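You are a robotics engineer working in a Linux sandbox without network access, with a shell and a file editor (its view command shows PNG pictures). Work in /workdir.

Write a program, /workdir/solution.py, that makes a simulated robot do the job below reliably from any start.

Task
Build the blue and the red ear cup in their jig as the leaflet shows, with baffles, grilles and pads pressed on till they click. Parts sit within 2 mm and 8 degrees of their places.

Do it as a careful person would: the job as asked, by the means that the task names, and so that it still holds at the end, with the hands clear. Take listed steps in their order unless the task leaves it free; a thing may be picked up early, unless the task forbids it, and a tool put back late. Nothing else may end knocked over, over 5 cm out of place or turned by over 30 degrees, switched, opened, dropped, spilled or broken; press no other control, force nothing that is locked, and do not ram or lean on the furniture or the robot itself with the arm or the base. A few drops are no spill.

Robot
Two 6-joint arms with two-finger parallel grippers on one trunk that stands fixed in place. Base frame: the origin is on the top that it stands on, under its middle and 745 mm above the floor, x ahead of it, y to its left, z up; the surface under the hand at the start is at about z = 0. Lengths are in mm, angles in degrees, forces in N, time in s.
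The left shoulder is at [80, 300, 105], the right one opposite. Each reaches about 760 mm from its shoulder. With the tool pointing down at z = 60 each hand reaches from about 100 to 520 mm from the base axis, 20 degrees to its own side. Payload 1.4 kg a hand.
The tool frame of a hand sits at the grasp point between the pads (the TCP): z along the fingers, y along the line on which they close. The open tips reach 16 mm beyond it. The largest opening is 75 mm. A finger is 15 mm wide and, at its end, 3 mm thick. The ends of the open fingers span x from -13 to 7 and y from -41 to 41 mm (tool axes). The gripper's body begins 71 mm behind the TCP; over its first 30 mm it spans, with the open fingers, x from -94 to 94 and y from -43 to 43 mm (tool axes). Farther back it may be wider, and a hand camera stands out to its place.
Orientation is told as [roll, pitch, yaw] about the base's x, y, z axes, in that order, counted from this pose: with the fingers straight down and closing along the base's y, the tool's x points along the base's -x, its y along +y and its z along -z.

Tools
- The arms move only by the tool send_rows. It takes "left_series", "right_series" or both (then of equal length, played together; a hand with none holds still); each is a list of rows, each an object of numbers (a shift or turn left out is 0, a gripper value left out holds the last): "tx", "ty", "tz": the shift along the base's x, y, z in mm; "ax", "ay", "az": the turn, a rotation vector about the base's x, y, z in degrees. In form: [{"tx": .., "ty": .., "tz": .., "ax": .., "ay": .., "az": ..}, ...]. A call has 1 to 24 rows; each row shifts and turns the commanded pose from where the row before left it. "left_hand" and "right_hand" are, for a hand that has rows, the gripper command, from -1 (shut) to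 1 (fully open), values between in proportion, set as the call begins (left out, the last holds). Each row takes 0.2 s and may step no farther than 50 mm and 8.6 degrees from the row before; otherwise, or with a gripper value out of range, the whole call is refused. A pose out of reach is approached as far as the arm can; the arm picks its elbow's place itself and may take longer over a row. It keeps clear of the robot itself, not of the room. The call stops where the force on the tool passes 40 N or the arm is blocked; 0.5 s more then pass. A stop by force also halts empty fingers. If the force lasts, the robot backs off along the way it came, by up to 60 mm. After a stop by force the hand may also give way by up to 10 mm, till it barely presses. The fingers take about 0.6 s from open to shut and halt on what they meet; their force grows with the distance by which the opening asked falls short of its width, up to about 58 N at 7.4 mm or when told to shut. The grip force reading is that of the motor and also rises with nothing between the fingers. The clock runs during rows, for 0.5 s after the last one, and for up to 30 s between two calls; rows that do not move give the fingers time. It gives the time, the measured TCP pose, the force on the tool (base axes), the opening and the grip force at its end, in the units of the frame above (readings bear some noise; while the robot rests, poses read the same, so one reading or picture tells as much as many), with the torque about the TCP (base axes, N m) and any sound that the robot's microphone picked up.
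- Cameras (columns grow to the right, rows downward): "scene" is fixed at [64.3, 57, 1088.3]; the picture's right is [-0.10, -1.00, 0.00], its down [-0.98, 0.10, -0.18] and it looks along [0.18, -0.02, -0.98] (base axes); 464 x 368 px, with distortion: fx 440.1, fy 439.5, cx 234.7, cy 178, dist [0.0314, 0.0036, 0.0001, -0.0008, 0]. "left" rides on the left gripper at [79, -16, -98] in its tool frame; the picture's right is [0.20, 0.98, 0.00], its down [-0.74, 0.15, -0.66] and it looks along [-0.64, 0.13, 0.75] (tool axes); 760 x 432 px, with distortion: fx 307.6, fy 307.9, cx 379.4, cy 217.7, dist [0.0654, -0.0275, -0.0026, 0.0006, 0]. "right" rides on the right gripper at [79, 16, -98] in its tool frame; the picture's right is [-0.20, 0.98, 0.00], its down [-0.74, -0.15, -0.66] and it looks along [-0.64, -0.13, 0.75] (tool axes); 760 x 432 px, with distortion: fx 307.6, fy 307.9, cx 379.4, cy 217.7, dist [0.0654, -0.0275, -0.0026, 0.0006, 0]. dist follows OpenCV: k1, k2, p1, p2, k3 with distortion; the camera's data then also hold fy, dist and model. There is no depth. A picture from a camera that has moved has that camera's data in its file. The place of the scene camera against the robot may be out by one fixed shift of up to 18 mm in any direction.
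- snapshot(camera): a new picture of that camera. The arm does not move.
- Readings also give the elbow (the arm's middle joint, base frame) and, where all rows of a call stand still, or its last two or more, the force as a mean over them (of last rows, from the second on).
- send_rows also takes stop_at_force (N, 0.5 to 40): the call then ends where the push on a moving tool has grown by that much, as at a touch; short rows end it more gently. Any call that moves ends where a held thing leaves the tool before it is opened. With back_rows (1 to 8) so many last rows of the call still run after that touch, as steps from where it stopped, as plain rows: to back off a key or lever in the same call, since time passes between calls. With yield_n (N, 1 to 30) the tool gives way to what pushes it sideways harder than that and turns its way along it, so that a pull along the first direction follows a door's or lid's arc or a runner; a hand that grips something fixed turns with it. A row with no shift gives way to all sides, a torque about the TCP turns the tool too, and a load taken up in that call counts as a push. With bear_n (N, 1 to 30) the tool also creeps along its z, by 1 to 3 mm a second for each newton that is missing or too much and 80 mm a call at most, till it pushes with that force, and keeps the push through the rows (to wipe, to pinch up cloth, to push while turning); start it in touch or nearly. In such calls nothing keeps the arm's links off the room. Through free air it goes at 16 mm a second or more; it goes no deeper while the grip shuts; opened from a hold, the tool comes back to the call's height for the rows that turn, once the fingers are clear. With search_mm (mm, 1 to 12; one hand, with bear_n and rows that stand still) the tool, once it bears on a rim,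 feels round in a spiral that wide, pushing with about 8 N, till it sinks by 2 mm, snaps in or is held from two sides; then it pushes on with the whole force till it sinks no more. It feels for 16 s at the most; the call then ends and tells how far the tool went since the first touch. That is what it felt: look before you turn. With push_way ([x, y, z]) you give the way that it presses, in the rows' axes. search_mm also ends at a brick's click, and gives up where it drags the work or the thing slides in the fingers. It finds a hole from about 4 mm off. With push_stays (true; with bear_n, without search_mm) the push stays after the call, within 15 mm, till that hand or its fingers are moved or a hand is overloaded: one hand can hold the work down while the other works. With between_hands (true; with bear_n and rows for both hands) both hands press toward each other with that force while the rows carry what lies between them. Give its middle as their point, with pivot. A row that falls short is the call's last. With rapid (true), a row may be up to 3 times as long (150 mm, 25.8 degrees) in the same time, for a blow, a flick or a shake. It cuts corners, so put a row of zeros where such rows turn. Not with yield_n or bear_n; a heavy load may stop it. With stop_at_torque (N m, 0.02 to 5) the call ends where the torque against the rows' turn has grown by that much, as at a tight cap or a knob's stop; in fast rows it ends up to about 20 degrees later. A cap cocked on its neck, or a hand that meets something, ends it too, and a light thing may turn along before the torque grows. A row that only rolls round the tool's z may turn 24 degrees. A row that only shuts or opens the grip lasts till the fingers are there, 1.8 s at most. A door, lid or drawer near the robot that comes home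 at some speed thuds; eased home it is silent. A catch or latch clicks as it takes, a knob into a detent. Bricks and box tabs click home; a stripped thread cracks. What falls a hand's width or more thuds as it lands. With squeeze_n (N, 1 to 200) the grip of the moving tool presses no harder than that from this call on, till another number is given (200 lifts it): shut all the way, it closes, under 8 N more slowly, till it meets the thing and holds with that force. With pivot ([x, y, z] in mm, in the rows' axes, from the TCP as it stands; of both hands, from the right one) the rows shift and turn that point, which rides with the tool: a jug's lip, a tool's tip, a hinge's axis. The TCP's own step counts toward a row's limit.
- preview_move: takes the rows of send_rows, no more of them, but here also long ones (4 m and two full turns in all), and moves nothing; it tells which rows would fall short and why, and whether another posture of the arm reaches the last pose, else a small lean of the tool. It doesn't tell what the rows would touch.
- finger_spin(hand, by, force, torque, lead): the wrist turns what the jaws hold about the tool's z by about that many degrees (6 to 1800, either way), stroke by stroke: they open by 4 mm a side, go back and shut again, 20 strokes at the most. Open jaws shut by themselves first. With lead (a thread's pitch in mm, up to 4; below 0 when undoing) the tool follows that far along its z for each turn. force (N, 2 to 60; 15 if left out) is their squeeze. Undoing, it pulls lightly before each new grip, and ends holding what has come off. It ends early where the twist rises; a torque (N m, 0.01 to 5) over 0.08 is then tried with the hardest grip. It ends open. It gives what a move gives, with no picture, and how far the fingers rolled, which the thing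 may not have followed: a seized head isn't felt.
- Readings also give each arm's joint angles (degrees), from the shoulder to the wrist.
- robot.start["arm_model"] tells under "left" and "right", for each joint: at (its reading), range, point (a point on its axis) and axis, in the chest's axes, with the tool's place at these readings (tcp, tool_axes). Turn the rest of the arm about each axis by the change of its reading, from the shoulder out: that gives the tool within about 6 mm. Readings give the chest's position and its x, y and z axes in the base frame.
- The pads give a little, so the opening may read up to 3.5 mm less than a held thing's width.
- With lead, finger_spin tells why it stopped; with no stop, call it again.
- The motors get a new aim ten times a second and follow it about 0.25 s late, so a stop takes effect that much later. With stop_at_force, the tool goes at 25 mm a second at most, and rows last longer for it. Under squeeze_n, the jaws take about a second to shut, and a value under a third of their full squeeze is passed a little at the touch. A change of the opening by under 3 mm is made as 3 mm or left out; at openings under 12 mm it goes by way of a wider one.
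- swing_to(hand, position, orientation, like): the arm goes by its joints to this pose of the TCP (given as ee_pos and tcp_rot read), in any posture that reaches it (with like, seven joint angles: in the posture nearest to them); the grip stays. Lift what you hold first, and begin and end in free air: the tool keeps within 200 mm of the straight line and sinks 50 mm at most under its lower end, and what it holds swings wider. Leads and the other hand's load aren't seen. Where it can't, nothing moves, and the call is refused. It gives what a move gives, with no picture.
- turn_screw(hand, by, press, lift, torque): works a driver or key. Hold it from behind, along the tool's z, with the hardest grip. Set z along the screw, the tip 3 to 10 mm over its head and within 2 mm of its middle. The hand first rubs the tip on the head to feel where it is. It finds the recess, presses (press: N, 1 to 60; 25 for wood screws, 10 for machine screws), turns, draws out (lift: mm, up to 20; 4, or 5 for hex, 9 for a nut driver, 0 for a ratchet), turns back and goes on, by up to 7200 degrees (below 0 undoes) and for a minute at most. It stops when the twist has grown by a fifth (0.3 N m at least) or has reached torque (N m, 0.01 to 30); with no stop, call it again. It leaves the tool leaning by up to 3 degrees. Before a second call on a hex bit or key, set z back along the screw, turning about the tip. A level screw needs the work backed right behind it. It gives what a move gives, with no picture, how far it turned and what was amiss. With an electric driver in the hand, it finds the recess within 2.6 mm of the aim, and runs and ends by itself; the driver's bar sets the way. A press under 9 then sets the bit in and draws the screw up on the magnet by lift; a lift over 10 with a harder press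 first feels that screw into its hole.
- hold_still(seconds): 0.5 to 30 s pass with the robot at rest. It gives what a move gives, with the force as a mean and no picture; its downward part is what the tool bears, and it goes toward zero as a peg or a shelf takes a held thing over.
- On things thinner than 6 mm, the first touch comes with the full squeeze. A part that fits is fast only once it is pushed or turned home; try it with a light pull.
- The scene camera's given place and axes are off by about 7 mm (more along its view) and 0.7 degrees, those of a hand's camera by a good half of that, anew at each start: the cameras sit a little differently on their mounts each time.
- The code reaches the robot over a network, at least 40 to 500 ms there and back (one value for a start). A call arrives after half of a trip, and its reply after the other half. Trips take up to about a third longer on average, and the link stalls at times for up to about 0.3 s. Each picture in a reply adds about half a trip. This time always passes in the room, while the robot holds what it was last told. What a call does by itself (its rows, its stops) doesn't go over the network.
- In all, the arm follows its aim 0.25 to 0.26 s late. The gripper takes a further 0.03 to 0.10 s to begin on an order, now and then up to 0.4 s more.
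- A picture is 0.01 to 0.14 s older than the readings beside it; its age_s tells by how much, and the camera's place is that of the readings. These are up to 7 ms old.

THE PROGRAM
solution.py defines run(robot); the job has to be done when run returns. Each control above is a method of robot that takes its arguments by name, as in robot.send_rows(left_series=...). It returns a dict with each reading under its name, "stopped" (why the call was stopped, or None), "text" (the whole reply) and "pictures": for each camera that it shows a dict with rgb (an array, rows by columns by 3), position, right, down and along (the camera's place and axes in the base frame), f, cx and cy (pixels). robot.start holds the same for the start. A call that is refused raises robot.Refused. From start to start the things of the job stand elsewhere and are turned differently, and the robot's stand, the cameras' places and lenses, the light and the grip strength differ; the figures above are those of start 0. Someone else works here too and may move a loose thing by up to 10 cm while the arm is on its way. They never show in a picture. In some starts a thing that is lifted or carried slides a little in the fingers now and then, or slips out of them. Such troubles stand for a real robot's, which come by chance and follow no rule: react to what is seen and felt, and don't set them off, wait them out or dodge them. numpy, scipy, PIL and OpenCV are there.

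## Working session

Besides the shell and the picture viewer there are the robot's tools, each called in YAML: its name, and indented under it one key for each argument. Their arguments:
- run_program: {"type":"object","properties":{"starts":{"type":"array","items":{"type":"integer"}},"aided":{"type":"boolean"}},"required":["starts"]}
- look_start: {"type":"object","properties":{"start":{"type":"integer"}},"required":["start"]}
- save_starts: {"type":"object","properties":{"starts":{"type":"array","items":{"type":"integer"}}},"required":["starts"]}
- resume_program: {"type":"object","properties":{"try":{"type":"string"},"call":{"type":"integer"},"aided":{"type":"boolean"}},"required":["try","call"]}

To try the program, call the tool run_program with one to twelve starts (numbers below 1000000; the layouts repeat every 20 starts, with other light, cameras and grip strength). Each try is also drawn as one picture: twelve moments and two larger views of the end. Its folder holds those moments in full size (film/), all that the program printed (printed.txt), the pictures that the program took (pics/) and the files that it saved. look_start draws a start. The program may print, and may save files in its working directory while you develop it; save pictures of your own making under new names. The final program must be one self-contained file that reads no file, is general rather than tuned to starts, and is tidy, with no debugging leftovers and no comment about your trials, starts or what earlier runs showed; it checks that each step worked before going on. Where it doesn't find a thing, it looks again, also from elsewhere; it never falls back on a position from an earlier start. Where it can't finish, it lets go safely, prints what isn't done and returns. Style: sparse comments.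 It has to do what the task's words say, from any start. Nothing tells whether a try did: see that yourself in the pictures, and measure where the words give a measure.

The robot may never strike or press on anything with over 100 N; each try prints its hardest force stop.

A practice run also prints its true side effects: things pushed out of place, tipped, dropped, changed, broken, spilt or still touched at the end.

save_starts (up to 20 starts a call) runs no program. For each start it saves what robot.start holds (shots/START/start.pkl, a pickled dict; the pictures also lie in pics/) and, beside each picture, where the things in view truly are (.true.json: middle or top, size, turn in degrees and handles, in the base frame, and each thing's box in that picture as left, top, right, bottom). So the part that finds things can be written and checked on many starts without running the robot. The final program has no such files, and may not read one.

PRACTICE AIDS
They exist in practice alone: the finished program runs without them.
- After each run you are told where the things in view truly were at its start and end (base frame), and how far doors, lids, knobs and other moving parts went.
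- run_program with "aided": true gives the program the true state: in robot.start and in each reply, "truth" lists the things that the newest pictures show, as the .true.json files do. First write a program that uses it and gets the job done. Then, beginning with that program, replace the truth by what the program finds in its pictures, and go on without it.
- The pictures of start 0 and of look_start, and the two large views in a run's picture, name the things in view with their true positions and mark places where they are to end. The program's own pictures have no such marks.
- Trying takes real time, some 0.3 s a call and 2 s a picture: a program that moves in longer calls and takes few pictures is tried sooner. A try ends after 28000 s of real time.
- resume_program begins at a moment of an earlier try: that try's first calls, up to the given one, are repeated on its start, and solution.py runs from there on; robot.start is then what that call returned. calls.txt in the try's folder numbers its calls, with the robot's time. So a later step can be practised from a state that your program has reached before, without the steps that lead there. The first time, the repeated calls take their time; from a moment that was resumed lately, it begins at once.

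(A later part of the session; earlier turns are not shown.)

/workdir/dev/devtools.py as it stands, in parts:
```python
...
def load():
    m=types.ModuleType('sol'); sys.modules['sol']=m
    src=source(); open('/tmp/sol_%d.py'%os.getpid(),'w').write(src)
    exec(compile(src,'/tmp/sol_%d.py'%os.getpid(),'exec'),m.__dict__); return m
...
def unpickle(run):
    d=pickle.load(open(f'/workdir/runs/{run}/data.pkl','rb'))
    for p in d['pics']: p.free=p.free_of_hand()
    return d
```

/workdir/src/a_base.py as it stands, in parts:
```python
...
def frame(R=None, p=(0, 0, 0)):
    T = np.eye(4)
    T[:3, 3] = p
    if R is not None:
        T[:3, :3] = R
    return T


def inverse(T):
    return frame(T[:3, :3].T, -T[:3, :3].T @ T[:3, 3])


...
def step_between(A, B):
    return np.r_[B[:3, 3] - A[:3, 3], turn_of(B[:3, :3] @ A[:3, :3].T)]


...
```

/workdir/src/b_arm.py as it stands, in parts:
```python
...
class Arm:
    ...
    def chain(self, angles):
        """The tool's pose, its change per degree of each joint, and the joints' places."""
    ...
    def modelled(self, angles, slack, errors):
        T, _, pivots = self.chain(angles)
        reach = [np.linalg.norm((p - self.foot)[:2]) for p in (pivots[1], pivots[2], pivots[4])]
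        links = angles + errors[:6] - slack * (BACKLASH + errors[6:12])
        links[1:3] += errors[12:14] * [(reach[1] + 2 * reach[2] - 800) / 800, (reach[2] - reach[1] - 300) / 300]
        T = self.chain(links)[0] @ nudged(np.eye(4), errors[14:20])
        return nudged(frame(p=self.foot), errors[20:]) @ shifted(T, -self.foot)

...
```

```bash
cd /workdir; ls shots/0 shots/0/pics; cat shots/0/pics/*scene*.true.json | python3 -c "
import json,sys
d=json.load(sys.stdin)
for t in (d if isinstance(d,list) else d.get('things',d)): print(t)
"; cat dev/errfit.py dev/jigerr.py
```

```text
shots/0:
pics
start.pkl

shots/0/pics:
000_left.json
000_left.png
000_left.true.json
000_right.json
000_right.png
000_right.true.json
000_scene.json
000_scene.png
000_scene.true.json
{'name': 'cup shell', 'centre': [413.0, 142.0, 18.0], 'size': [56.0, 56.0, 24.0], 'yaw': -28.0, 'tilt': 0, 'foot_top_z': [6.0, 30.0], 'box': [176, 100, 199, 123]}
{'name': 'lamp lens', 'centre': [306.0, -36.0, 13.0], 'size': [18.0, 18.0, 11.0], 'yaw': -8.0, 'tilt': 0, 'foot_top_z': [8.0, 19.0], 'box': [259, 143, 266, 151]}
{'name': 'round lamp board', 'centre': [463.0, 285.0, 7.0], 'size': [30.0, 30.0, 14.0], 'yaw': 18.0, 'tilt': 0, 'foot_top_z': [0.0, 14.0], 'box': [126, 95, 131, 105]}
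{'name': 'speaker driver', 'centre': [220.0, 249.0, 6.0], 'size': [40.0, 40.0, 12.0], 'yaw': 97.0, 'tilt': 0, 'foot_top_z': [0.0, 12.0], 'box': [142, 184, 159, 200]}
{'name': 'cup shell', 'centre': [524.0, -395.0, 12.0], 'size': [56.0, 56.0, 24.0], 'yaw': 29.0, 'tilt': 0, 'foot_top_z': [0.0, 24.0]}
{'name': 'lamp lens', 'centre': [448.0, -256.0, 8.0], 'size': [18.0, 18.0, 11.0], 'yaw': 19.0, 'tilt': 43, 'foot_top_z': [-4.0, 19.0], 'box': [339, 83, 346, 89]}
{'name': 'round lamp board', 'centre': [423.0, -203.0, 13.0], 'size': [30.0, 30.0, 14.0], 'yaw': -57.0, 'tilt': 0, 'foot_top_z': [6.0, 20.0], 'box': [317, 92, 329, 103]}
{'name': 'speaker driver', 'centre': [431.0, -46.0, 6.0], 'size': [40.0, 40.0, 12.0], 'yaw': -120.0, 'tilt': 0, 'foot_top_z': [0.0, 12.0], 'box': [254, 92, 269, 108]}
{'name': 'baffle ring', 'centre': [399.0, 310.0, 18.0], 'size': [56.0, 56.0, 8.0], 'yaw': -90.0, 'tilt': 0, 'foot_top_z': [14.0, 22.0], 'box': [112, 112, 133, 134]}
{'name': 'speaker grille', 'centre': [328.0, 250.0, 11.0], 'size': [45.0, 45.0, 8.0], 'yaw': -102.0, 'tilt': 4, 'foot_top_z': [6.0, 17.0], 'box': [138, 140, 156, 158]}
{'name': 'ear pad', 'centre': [445.0, 28.0, 8.0], 'size': [58.0, 58.0, 17.0], 'yaw': -92.0, 'tilt': 0, 'foot_top_z': [0.0, 17.0], 'box': [221, 86, 243, 109]}
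{'name': 'baffle ring', 'centre': [399.0, -380.0, 18.0], 'size': [56.0, 56.0, 8.0], 'yaw': -90.0, 'tilt': 0, 'foot_top_z': [14.0, 22.0], 'box': [383, 87, 406, 110]}
{'name': 'speaker grille', 'centre': [373.0, -276.0, 10.0], 'size': [45.0, 45.0, 8.0], 'yaw': -75.0, 'tilt': 0, 'foot_top_z': [6.0, 14.0], 'box': [344, 105, 363, 122]}
{'name': 'ear pad', 'centre': [420.0, -128.0, 8.0], 'size': [58.0, 58.0, 17.0], 'yaw': 64.0, 'tilt': 0, 'foot_top_z': [0.0, 17.0], 'box': [282, 90, 305, 112]}
{'name': 'small pad carton', 'centre': [657.0, 445.0, 50.0], 'size': [180.0, 130.0, 100.0], 'yaw': -92.0, 'tilt': 0, 'foot_top_z': [0.0, 100.0], 'box': [14, -11, 96, 60]}
{'name': 'small driver carton', 'centre': [657.0, -505.0, 50.0], 'size': [180.0, 130.0, 100.0], 'yaw': -95.0, 'tilt': 0, 'foot_top_z': [0.0, 100.0], 'box': [411, -16, 475, 26]}
from jigba import *
import sys
for run in sys.argv[1:]:
  st,res=pickle.load(open(f'jig_{run}.pkl','rb'))
  c0=load(run)[2]
  for h in('left','right'):
    k=Kin(st,h); S=[r for r in res if r['h']==h]
    Q=np.array([np.array(r['r'][h+'_joint angles'])[J] for r in S])
    QC=np.array([k.ik(*r['cmd'],q)[0] for r,q in zip(S,Q)])
    nom=[k.fk(q,True) for q in Q]
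    Rtc=np.mean([n[1].T@r['R0'] for n,r in zip(nom,S)],0); ttc=np.mean([n[1].T@(r['t0']-n[0]) for n,r in zip(nom,S)],0)
    # gravity levers: torque about each joint of unit weights at elbow, wrist and tool centre of mass
    def grav(n):
        p,R,Jm,P=n; A=Jm[3:].T; com=p-R[:,2]*110
        tq=lambda X:np.einsum('ij,ij->i',A,np.cross(X-P,[0,0,-1.]))/1000
        return tq(com),tq(P[3])*[1,1,1,0,0,0],tq(P[2])*[1,1,0,0,0,0]
    G=np.array([grav(n) for n in nom])
    print(run,h,len(S),'raw rot',np.mean([np.degrees(logm(r['R']@r['R0'].T)) for r in S],0),'pos',np.mean([r['t']-r['t0'] for r in S],0))
    def model(x,mode):
        E=[]
        for i,r in enumerate(S):
            q=Q[i]+x[:6]
            if 'g' in mode: q=q+x[18:24]*(G[i,0]+.9*G[i,1]+.9*G[i,2])
            if 'b' in mode: q=q+x[24:30]*np.clip((Q[i]-QC[i])/[.45,1.1,1,.6,.5,.5],-1,1)
            if 's' in mode: q=q+x[30:36]*(Q[i]-Q.mean(0))/50
            p,R=k.fk(q)
            Rc=R@expm(np.radians(x[6:9]))@Rtc; tc=p+R@(ttc+x[9:12])
            W=expm(np.radians(x[12:15])); c=c0
            Rc=W@Rc; tc=W@(tc-c)+c+x[15:18]
            # error as seen at the jig
            E.append(np.r_[np.degrees(logm(Rc@r['R'].T)),(Rc@r['R'].T@(c0-r['t'])*(1+x[36]/100)+tc-c)])
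        return np.array(E)
    pri=np.r_[[3]*6,[.4]*3,[4]*3,[.3,.3,2],[3,3,2],[10]*6,[1]*6,[2]*6,3]
    for mode in('','gb','gbs'):
        f=lambda x:np.r_[(model(x,mode)/[.2,.2,.2,.6,.6,.6]).ravel(),x/pri]
        x=least_squares(f,np.zeros(37),loss='soft_l1').x; E=model(x,mode)
        print('  ',mode.ljust(4),'rms',1.48*np.median(abs(E),0),'off',x[:6],'g',x[18:24] if 'g' in mode else '','b',x[24:30] if 'b' in mode else '','s',x[30:36] if 's' in mode else '','scale',x[36:])
    print('      cam',x[6:12],'world',x[12:18])
from jigba import *
import jigba,sys
g={'W': 52.2, 'L': 110.2, 'ny': 55.0, 'nx': 0.0, 'ro': 33.85, 'ri': 29.25, 'rb': 26.6, 'hh': 6.85, 'l0': -50, 'l1': -36.1, 'lw': 17.95, 'ly': 55.1}
out={}
for run in sys.argv[1:]:
    d,S,c=load(run); res=[]
    for s in S:
        best=None
        for dv in [(0,0),(3,0),(-3,0),(0,3),(0,-3),(3,3),(-3,3),(3,-3),(-3,-3),(6,0),(-6,0)]:
            p=dict(s['pic']); R=Cam(p).R@expm(np.radians([dv[0],dv[1],0])); p['right'],p['down'],p['along']=R.T
            f=fitjig(p,g,c)
            if best is None or f[2]*f[3]>best[2]*best[3]: best=f
            if f[2]>.85 and f[3]>170: break
        if best[2]>.8 and best[3]>170:
            c0=Cam(s['pic']); res.append(dict(h=s['h'],r=s['r'],R=best[0].R,t=best[0].t+c,R0=c0.R,t0=c0.t,cmd=s['cmd']))
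    print(run,[sum(r['h']==h for r in res) for h in('left','right')])
    pickle.dump((d['start'],res),open(f'jig_{run}.pkl','wb'))
```

View /workdir/start0/pics/000_scene.png

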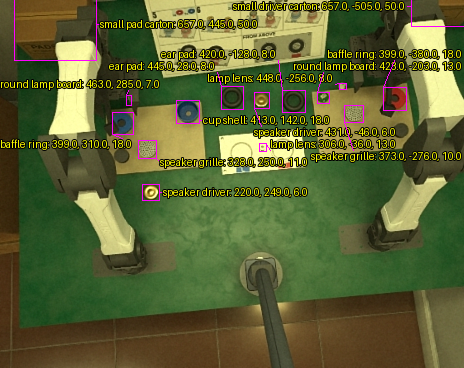

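```bash
cd /workdir; cat > dev/t1.py <<'E'
import sys; sys.path.insert(0,'/workdir/dev')
import devtools, numpy as np, time
from scipy.optimize import least_squares
np.set_printoptions(precision=2,suppress=True,linewidth=220)
m=devtools.load(); d=devtools.unpickle('011_start0'); b=d['bench']
jig=m.frame(None,(300,-35,8))
for arm in b.arms:
    V=[p for p in b.pictures if p.jig_view is not None and p.arm is arm]
    for p in V:
        seen=p.jig_view[0]; cam=jig@m.inverse(seen); tool=cam@m.inverse(arm.mount); nom=arm.chain(p.angles)[0]
        print(arm.side,p.angles.round(0),'tool err',m.step_between(nom,tool),'in tool',nom[:3,:3].T@m.step_between(nom,tool)[3:])
    for name,spr in (('std',m.ERROR_SPREAD),('nofoot',np.r_[m.ERROR_SPREAD[:20],[.01]*6]),('tool',np.r_[m.ERROR_SPREAD[:14],[3]*6,[.01]*6])):
      for sc in (0.001,3):
        def f(x,raw=False):
            E=[]
            for p in V:
                seen,info=p.jig_view; s=seen.copy(); s[:3,3]*=1+x[-1]/100
                e=m.step_between(jig,arm.modelled(p.angles,p.slack,x[:-1])@arm.mount@s)
                W=np.linalg.inv(np.linalg.inv(info)+np.diag([.1]*3+[.01]*3))
                E.append(e if raw else np.linalg.cholesky(W).T@e)
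            return np.array(E) if raw else np.r_[np.ravel(E),x/np.r_[spr,sc]]
        r=least_squares(f,np.zeros(27)); x=r.x
        print(' ',name,sc,'cost %.1f'%(2*r.cost),'rms',np.sqrt((f(x,True)**2).mean(0)),'\n     off',x[:6],'sag',x[12:14],'tool',x[14:20],'foot',x[20:26],'scale',x[-1:])
E
python3 dev/t1.py
```

```text
left [27.  8. 81. 81. 90. -9.] tool err [ 2.31 11.91 -1.3   2.68  4.55 -0.39] in tool [0.53 5.25 0.49]
left [ 21.  13.  80.  79.  91. -44.] tool err [ 1.33  8.8   0.46  1.99  4.44 -0.74] in tool [3.23 3.61 0.86]
left [57. 44. 47. 84. 89. -1.] tool err [10.89 21.4  -4.58  5.49  2.51 -0.68] in tool [-0.64  6.01  0.69]
left [48. 33. 60. 77. 89. 46.] tool err [ 5.5  19.17 -7.56  5.03  3.69 -0.85] in tool [-4.8   3.98  0.84]
left [56. 13. 97. 42. 89.  9.] tool err [  9.8   25.65 -14.72   5.74   2.85  -0.47] in tool [-1.48  6.21  0.68]
left [ 66.  33.  58.  78.  90. -46.] tool err [13.56 23.76 -7.79  6.13  1.82 -0.4 ] in tool [4.01 4.96 0.56]
left [ 59.  23.  69.  64.  89. -14.] tool err [  8.92  22.19 -13.28   5.97   2.39  -0.88] in tool [1.01 6.31 1.13]
left [49. 32. 71. 71. 89. 73.] tool err [ 6.48 19.66 -6.26  4.77  3.52 -0.94] in tool [-5.77  1.4   0.86]
  std 0.001 cost 372.9 rms [0.57 1.25 0.98 0.24 0.23 0.18] 
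     off [-1.    1.64  0.21  4.2  -1.41 -1.37] sag [-0.49  2.6 ] tool [ 0.89 -0.43 -3.38 -0.29 -0.21  0.11] foot [19.28  6.24  2.04  1.19 -1.11  0.  ] scale [0.]
  std 3 cost 370.4 rms [0.56 1.1  0.94 0.25 0.22 0.17] 
     off [-0.97  1.91  0.05  4.18 -1.35 -1.35] sag [-0.59  2.8 ] tool [ 1.17 -0.49 -3.66 -0.29 -0.2   0.12] foot [18.88  6.67  2.55  1.05 -1.14  0.  ] scale [0.39]
  nofoot 0.001 cost 1199.3 rms [1.46 3.35 1.63 0.47 0.67 0.68] 
     off [-2.92  4.5  -3.01  4.97 -0.63 -2.78] sag [-0.29  7.35] tool [ 0.32 -1.23 -9.69 -0.61 -0.56  0.29] foot [ 0.    0.    0.    0.01 -0.01  0.  ] scale [0.]
  nofoot 3 cost 1166.4 rms [1.55 2.51 1.3  0.47 0.54 0.68] 
     off [-2.84  4.27 -3.02  5.05 -0.48 -2.73] sag [-0.21  7.82] tool [  1.05  -1.05 -10.28  -0.54  -0.6    0.25] foot [ 0.    0.    0.    0.01 -0.01  0.  ] scale [1.04]
  tool 0.001 cost 918.7 rms [1.29 3.52 1.96 0.44 1.02 0.61] 
     off [-2.76  5.74 -2.52  4.02 -0.31 -1.48] sag [-0.81  3.74] tool [  1.15  -0.02 -19.45  -0.28  -0.79   1.49] foot [ 0.    0.   -0.    0.01 -0.    0.  ] scale [0.]
  tool 3 cost 836.3 rms [1.41 2.2  1.34 0.4  0.86 0.61] 
     off [-2.59  5.56 -2.58  4.1   0.01 -1.54] sag [-0.77  4.1 ] tool [  2.64   0.36 -21.48  -0.09  -0.89   1.27] foot [ 0.  0. -0.  0. -0.  0.] scale [1.7]
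right [50. -0. 92. 82. 90.  0.] tool err [-2.7   8.46  2.11  2.14 -1.77 -0.64] in tool [ 0.05 -2.78  0.64]
right [ 39.   8.  85.  81.  91. -30.] tool err [-2.99  7.26  2.91  1.96 -2.38 -0.52] in tool [ 1.6  -2.63  0.56]
right [ 20.  13.  80.  78.  91. -44.] tool err [-1.44  3.46  5.59  1.26 -3.16 -0.63] in tool [ 2.38 -2.42  0.69]
right [47. 30. 70. 75. 90.  0.] tool err [-1.63  7.16  1.79  1.74 -2.12 -0.58] in tool [ 0.44 -2.71  0.54]
right [38. 30. 65. 83. 90. 45.] tool err [-0.9   6.88  2.61  1.28 -2.62 -0.52] in tool [-1.59 -2.45  0.49]
right [ 46.   6. 107.  47.  89.   8.] tool err [-0.59  5.7   4.51  1.66 -1.92 -0.85] in tool [ 0.11 -2.59  0.68]
right [ 56.  31.  63.  84.  90. -46.] tool err [-2.96  7.67  1.71  1.98 -1.59 -0.77] in tool [ 1.97 -1.59  0.78]
right [ 49.  21.  75.  69.  90. -14.] tool err [-3.31  7.73  2.93  1.95 -1.78 -0.46] in tool [ 0.84 -2.51  0.42]
right [38. 23. 87. 73. 90. 73.] tool err [ 0.27  7.19  3.05  1.52 -2.36 -0.45] in tool [-2.59 -1.06  0.48]
  std 0.001 cost 56.4 rms [0.26 0.55 0.42 0.12 0.17 0.11] 
     off [-0.18 -0.29 -0.02 -2.26 -0.72  0.57] sag [0.35 0.7 ] tool [ 0.07  0.33 -0.61  0.25 -0.13 -0.05] foot [-5.71 -1.7   0.08 -0.46 -0.58 -0.  ] scale [-0.]
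  std 3 cost 54.7 rms [0.28 0.52 0.42 0.11 0.19 0.11] 
     off [-0.19 -0.4   0.11 -2.28 -0.75  0.56] sag [0.45 0.65] tool [-0.21  0.33 -0.46  0.25 -0.14 -0.05] foot [-5.41 -1.39 -0.16 -0.5  -0.58 -0.  ] scale [-0.28]
  nofoot 0.001 cost 135.1 rms [0.52 1.16 0.66 0.29 0.53 0.18] 
     off [ 0.4  -1.64  1.37 -2.42 -0.46  1.03] sag [1.2 0.4] tool [ 0.02  0.82 -0.1   0.49 -0.05 -0.14] foot [-0.  0. -0. -0. -0.  0.] scale [-0.]
  nofoot 3 cost 129.4 rms [0.48 1.03 0.57 0.27 0.58 0.17] 
     off [ 0.39 -1.57  1.42 -2.48 -0.49  1.03] sag [1.24 0.35] tool [-0.43  0.87  0.15  0.52 -0.06 -0.15] foot [-0.  0. -0. -0. -0.  0.] scale [-0.45]
  tool 0.001 cost 131.8 rms [0.52 1.18 0.7  0.3  0.55 0.17] 
     off [ 0.33 -1.65  1.41 -2.45 -0.55  0.87] sag [1.2  0.34] tool [-0.01  1.18 -0.2   0.6  -0.05 -0.04] foot [-0.  0. -0. -0. -0.  0.] scale [-0.]
  tool 3 cost 125.3 rms [0.47 1.03 0.63 0.29 0.61 0.16] 
     off [ 0.3  -1.63  1.46 -2.48 -0.62  0.88] sag [1.27 0.39] tool [-0.6   1.23  0.44  0.65 -0.05 -0.06] foot [-0.  0. -0. -0. -0.  0.] scale [-0.51]
```

```bash
cd /workdir; cat > dev/t2.py <<'E'
import sys; sys.path.insert(0,'/workdir/dev')
import devtools, numpy as np, cv2
m=devtools.load(); d=devtools.unpickle(sys.argv[1]); P=d['pics']
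idx=[int(a) for a in sys.argv[2:]]
ims=[P[i].raw for i in idx]
while len(ims)%2: ims.append(ims[0]*0)
cv2.imwrite('/tmp/v.png',np.vstack([np.hstack(ims[i:i+2]) for i in range(0,len(ims),2)])[...,::-1])
E
python3 dev/t2.py 011_start0 0 3 4 13 15 17
```

```text
(no output)
```

View /tmp/v.png

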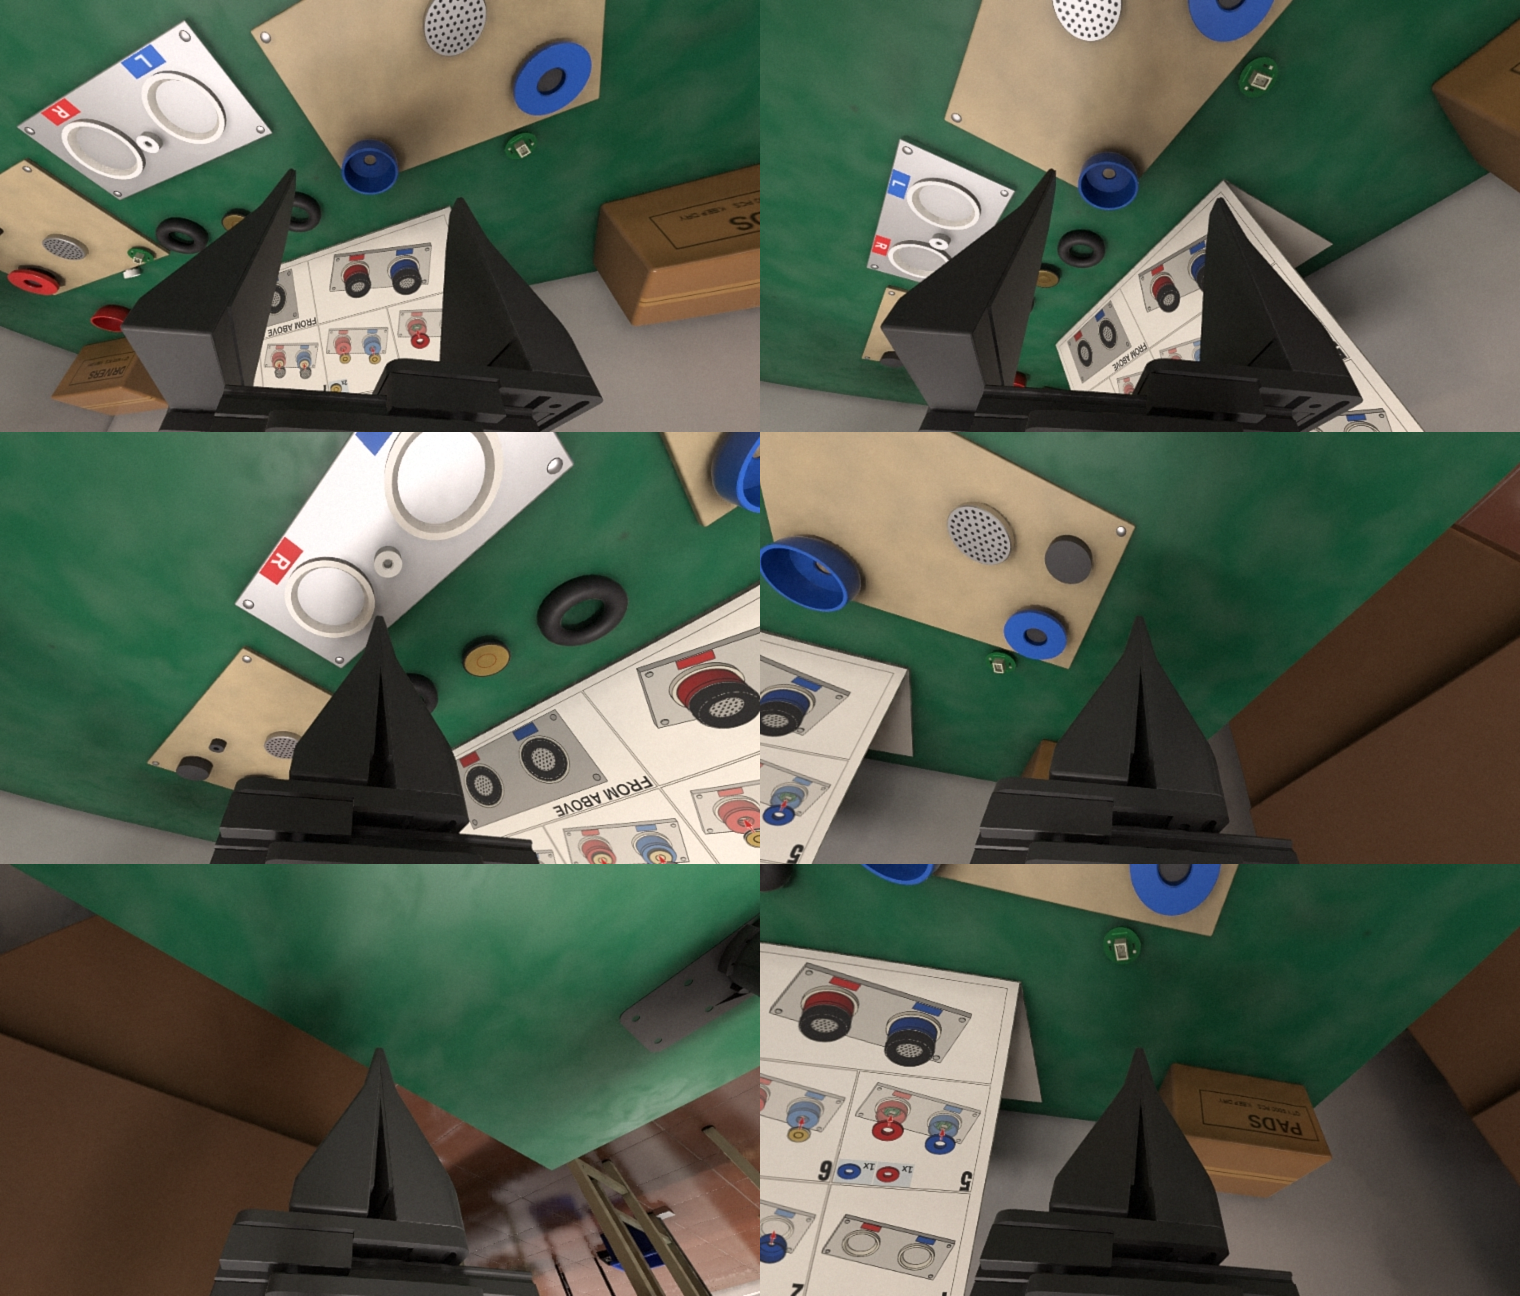

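```bash
cd /workdir; cat > dev/t3.py <<'E'
import pickle, numpy as np, cv2
d=pickle.load(open('/workdir/runs/005_start0/data.pkl','rb'))
print(d.keys(), len(d['shots']))
s=d['shots'][0]; print(type(s), s.keys() if isinstance(s,dict) else [type(x) for x in s])
for i,s in enumerate(d['shots']):
    print(i,{k:(v if k not in('pic','r','cmd') else '') for k,v in s.items()})
E
python3 dev/t3.py | cut -c1-200; ls /workdir/pics | head -30
```

```text
dict_keys(['log', 'shots', 'start']) 38
<class 'dict'> dict_keys(['h', 'tag', 'pic', 'r', 'truth', 'cmd'])
0 {'h': 'left', 'tag': 'baffle', 'pic': '', 'r': '', 'truth': None, 'cmd': ''}
1 {'h': 'left', 'tag': 'baffle', 'pic': '', 'r': '', 'truth': None, 'cmd': ''}
2 {'h': 'left', 'tag': 'baffle', 'pic': '', 'r': '', 'truth': None, 'cmd': ''}
3 {'h': 'left', 'tag': 'board', 'pic': '', 'r': '', 'truth': None, 'cmd': ''}
4 {'h': 'left', 'tag': 'board', 'pic': '', 'r': '', 'truth': None, 'cmd': ''}
5 {'h': 'left', 'tag': 'board', 'pic': '', 'r': '', 'truth': None, 'cmd': ''}
6 {'h': 'left', 'tag': 'shell', 'pic': '', 'r': '', 'truth': None, 'cmd': ''}
7 {'h': 'left', 'tag': 'shell', 'pic': '', 'r': '', 'truth': None, 'cmd': ''}
8 {'h': 'left', 'tag': 'shell', 'pic': '', 'r': '', 'truth': None, 'cmd': ''}
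9 {'h': 'left', 'tag': 'grille', 'pic': '', 'r': '', 'truth': None, 'cmd': ''}
10 {'h': 'left', 'tag': 'grille', 'pic': '', 'r': '', 'truth': None, 'cmd': ''}
11 {'h': 'left', 'tag': 'grille', 'pic': '', 'r': '', 'truth': None, 'cmd': ''}
12 {'h': 'left', 'tag': 'driver', 'pic': '', 'r': '', 'truth': None, 'cmd': ''}
13 {'h': 'left', 'tag': 'driver', 'pic': '', 'r': '', 'truth': None, 'cmd': ''}
14 {'h': 'left', 'tag': 'driver', 'pic': '', 'r': '', 'truth': None, 'cmd': ''}
15 {'h': 'left', 'tag': 'lens', 'pic': '', 'r': '', 'truth': None, 'cmd': ''}
16 {'h': 'left', 'tag': 'lens', 'pic': '', 'r': '', 'truth': None, 'cmd': ''}
17 {'h': 'left', 'tag': 'lens', 'pic': '', 'r': '', 'truth': None, 'cmd': ''}
18 {'h': 'left', 'tag': 'jigL', 'pic': '', 'r': '', 'truth': None, 'cmd': ''}
19 {'h': 'left', 'tag': 'jigL', 'pic': '', 'r': '', 'truth': None, 'cmd': ''}
20 {'h': 'left', 'tag': 'jigL', 'pic': '', 'r': '', 'truth': None, 'cmd': ''}
21 {'h': 'left', 'tag': 'pad', 'pic': '', 'r': '', 'truth': None, 'cmd': ''}
22 {'h': 'left', 'tag': 'pad', 'pic': '', 'r': '', 'truth': None, 'cmd': ''}
23 {'h': 'left', 'tag': 'pad', 'pic': '', 'r': '', 'truth': None, 'cmd': ''}
24 {'h': 'left', 'tag': 'leaf', 'pic': '', 'r': '', 'truth': None, 'cmd': ''}
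25 {'h': 'left', 'tag': 'leaf', 'pic': '', 'r': '', 'truth': None, 'cmd': ''}
26 {'h': 'right', 'tag': 'board', 'pic': '', 'r': '', 'truth': None, 'cmd': ''}
27 {'h': 'right', 'tag': 'board', 'pic': '', 'r': '', 'truth': None, 'cmd': ''}
28 {'h': 'right', 'tag': 'board', 'pic': '', 'r': '', 'truth': None, 'cmd': ''}
29 {'h': 'right', 'tag': 'lens', 'pic': '', 'r': '', 'truth': None, 'cmd': ''}
30 {'h': 'right', 'tag': 'lens', 'pic': '', 'r': '', 'truth': None, 'cmd': ''}
31 {'h': 'right', 'tag': 'lens', 'pic': '', 'r': '', 'truth': None, 'cmd': ''}
32 {'h': 'right', 'tag': 'driver', 'pic': '', 'r': '', 'truth': None, 'cmd': ''}
33 {'h': 'right', 'tag': 'driver', 'pic': '', 'r': '', 'truth': None, 'cmd': ''}
34 {'h': 'right', 'tag': 'baffle', 'pic': '', 'r': '', 'truth': None, 'cmd': ''}
35 {'h': 'right', 'tag': 'baffle', 'pic': '', 'r': '', 'truth': None, 'cmd': ''}
36 {'h': 'right', 'tag': 'baffle', 'pic': '', 'r': '', 'truth': None, 'cmd': ''}
37 {'h': 'right', 'tag': 'leaf', 'pic': '', 'r': '', 'truth': None, 'cmd': ''}
```

```bash
cd /workdir; cat > dev/t3.py <<'E'
import pickle, numpy as np, cv2
d=pickle.load(open('/workdir/runs/005_start0/data.pkl','rb'))
idx=[0,1,2,3,4,5,6,7,8,9,10,11,12,13,14,15,16,17,21,22,23,26,27,28,29,30,31,32,33,34]
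ims=[cv2.resize(d['shots'][i]['pic']['rgb'][0:260,230:530],None,fx=1,fy=1) for i in idx]
cv2.imwrite('/tmp/v.png',np.vstack([np.hstack(ims[i:i+6]) for i in range(0,len(ims),6)])[...,::-1])
E
python3 dev/t3.py
```

```text
(no output)
```

View /tmp/v.png

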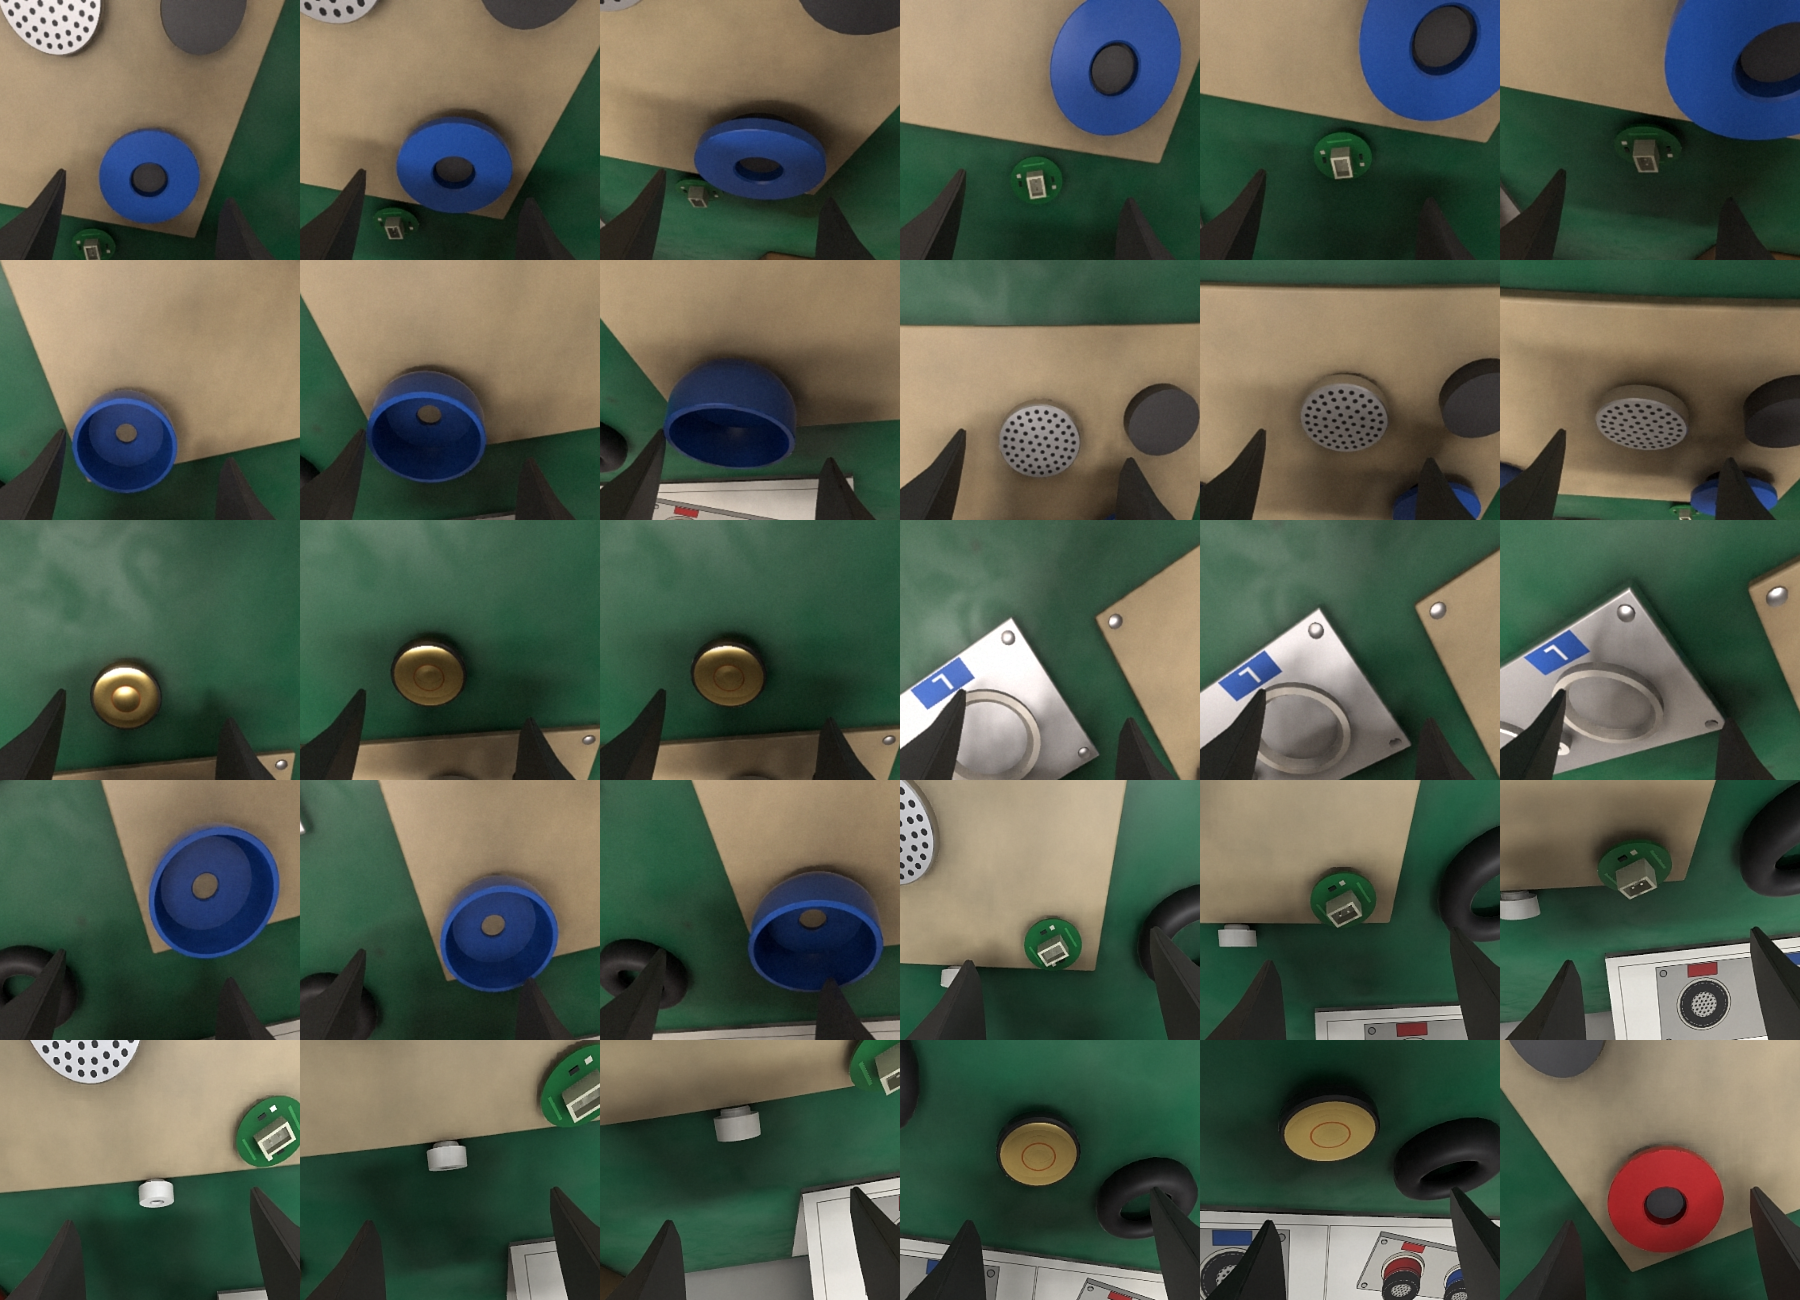

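```bash
cd /workdir; cat > dev/t3.py <<'E'
import pickle, numpy as np, cv2
d=pickle.load(open('/workdir/runs/005_start0/data.pkl','rb'))
def crop(i,x,y,h=75):
    a=d['shots'][i]['pic']['rgb']; x+=230
    a=np.pad(a,((100,100),(0,0),(0,0)))[y-h+100:y+h+100,x-h:x+h]
    return cv2.resize(((a/255.)**.65*255).astype(np.uint8),(450,450),interpolation=cv2.INTER_CUBIC)
ims=[crop(2,160,155),crop(8,130,155),crop(7,128,168),crop(11,142,160,55),crop(27,143,120,45),crop(28,135,90,45),crop(30,147,115,30),crop(31,138,82,30),crop(33,128,88,60),crop(5,150,150,45),crop(15,20,200,40),crop(23,215,130)]
cv2.imwrite('/tmp/v.png',np.vstack([np.hstack(ims[i:i+4]) for i in range(0,len(ims),4)])[...,::-1])
E
python3 dev/t3.py
```

```text
(no output)
```

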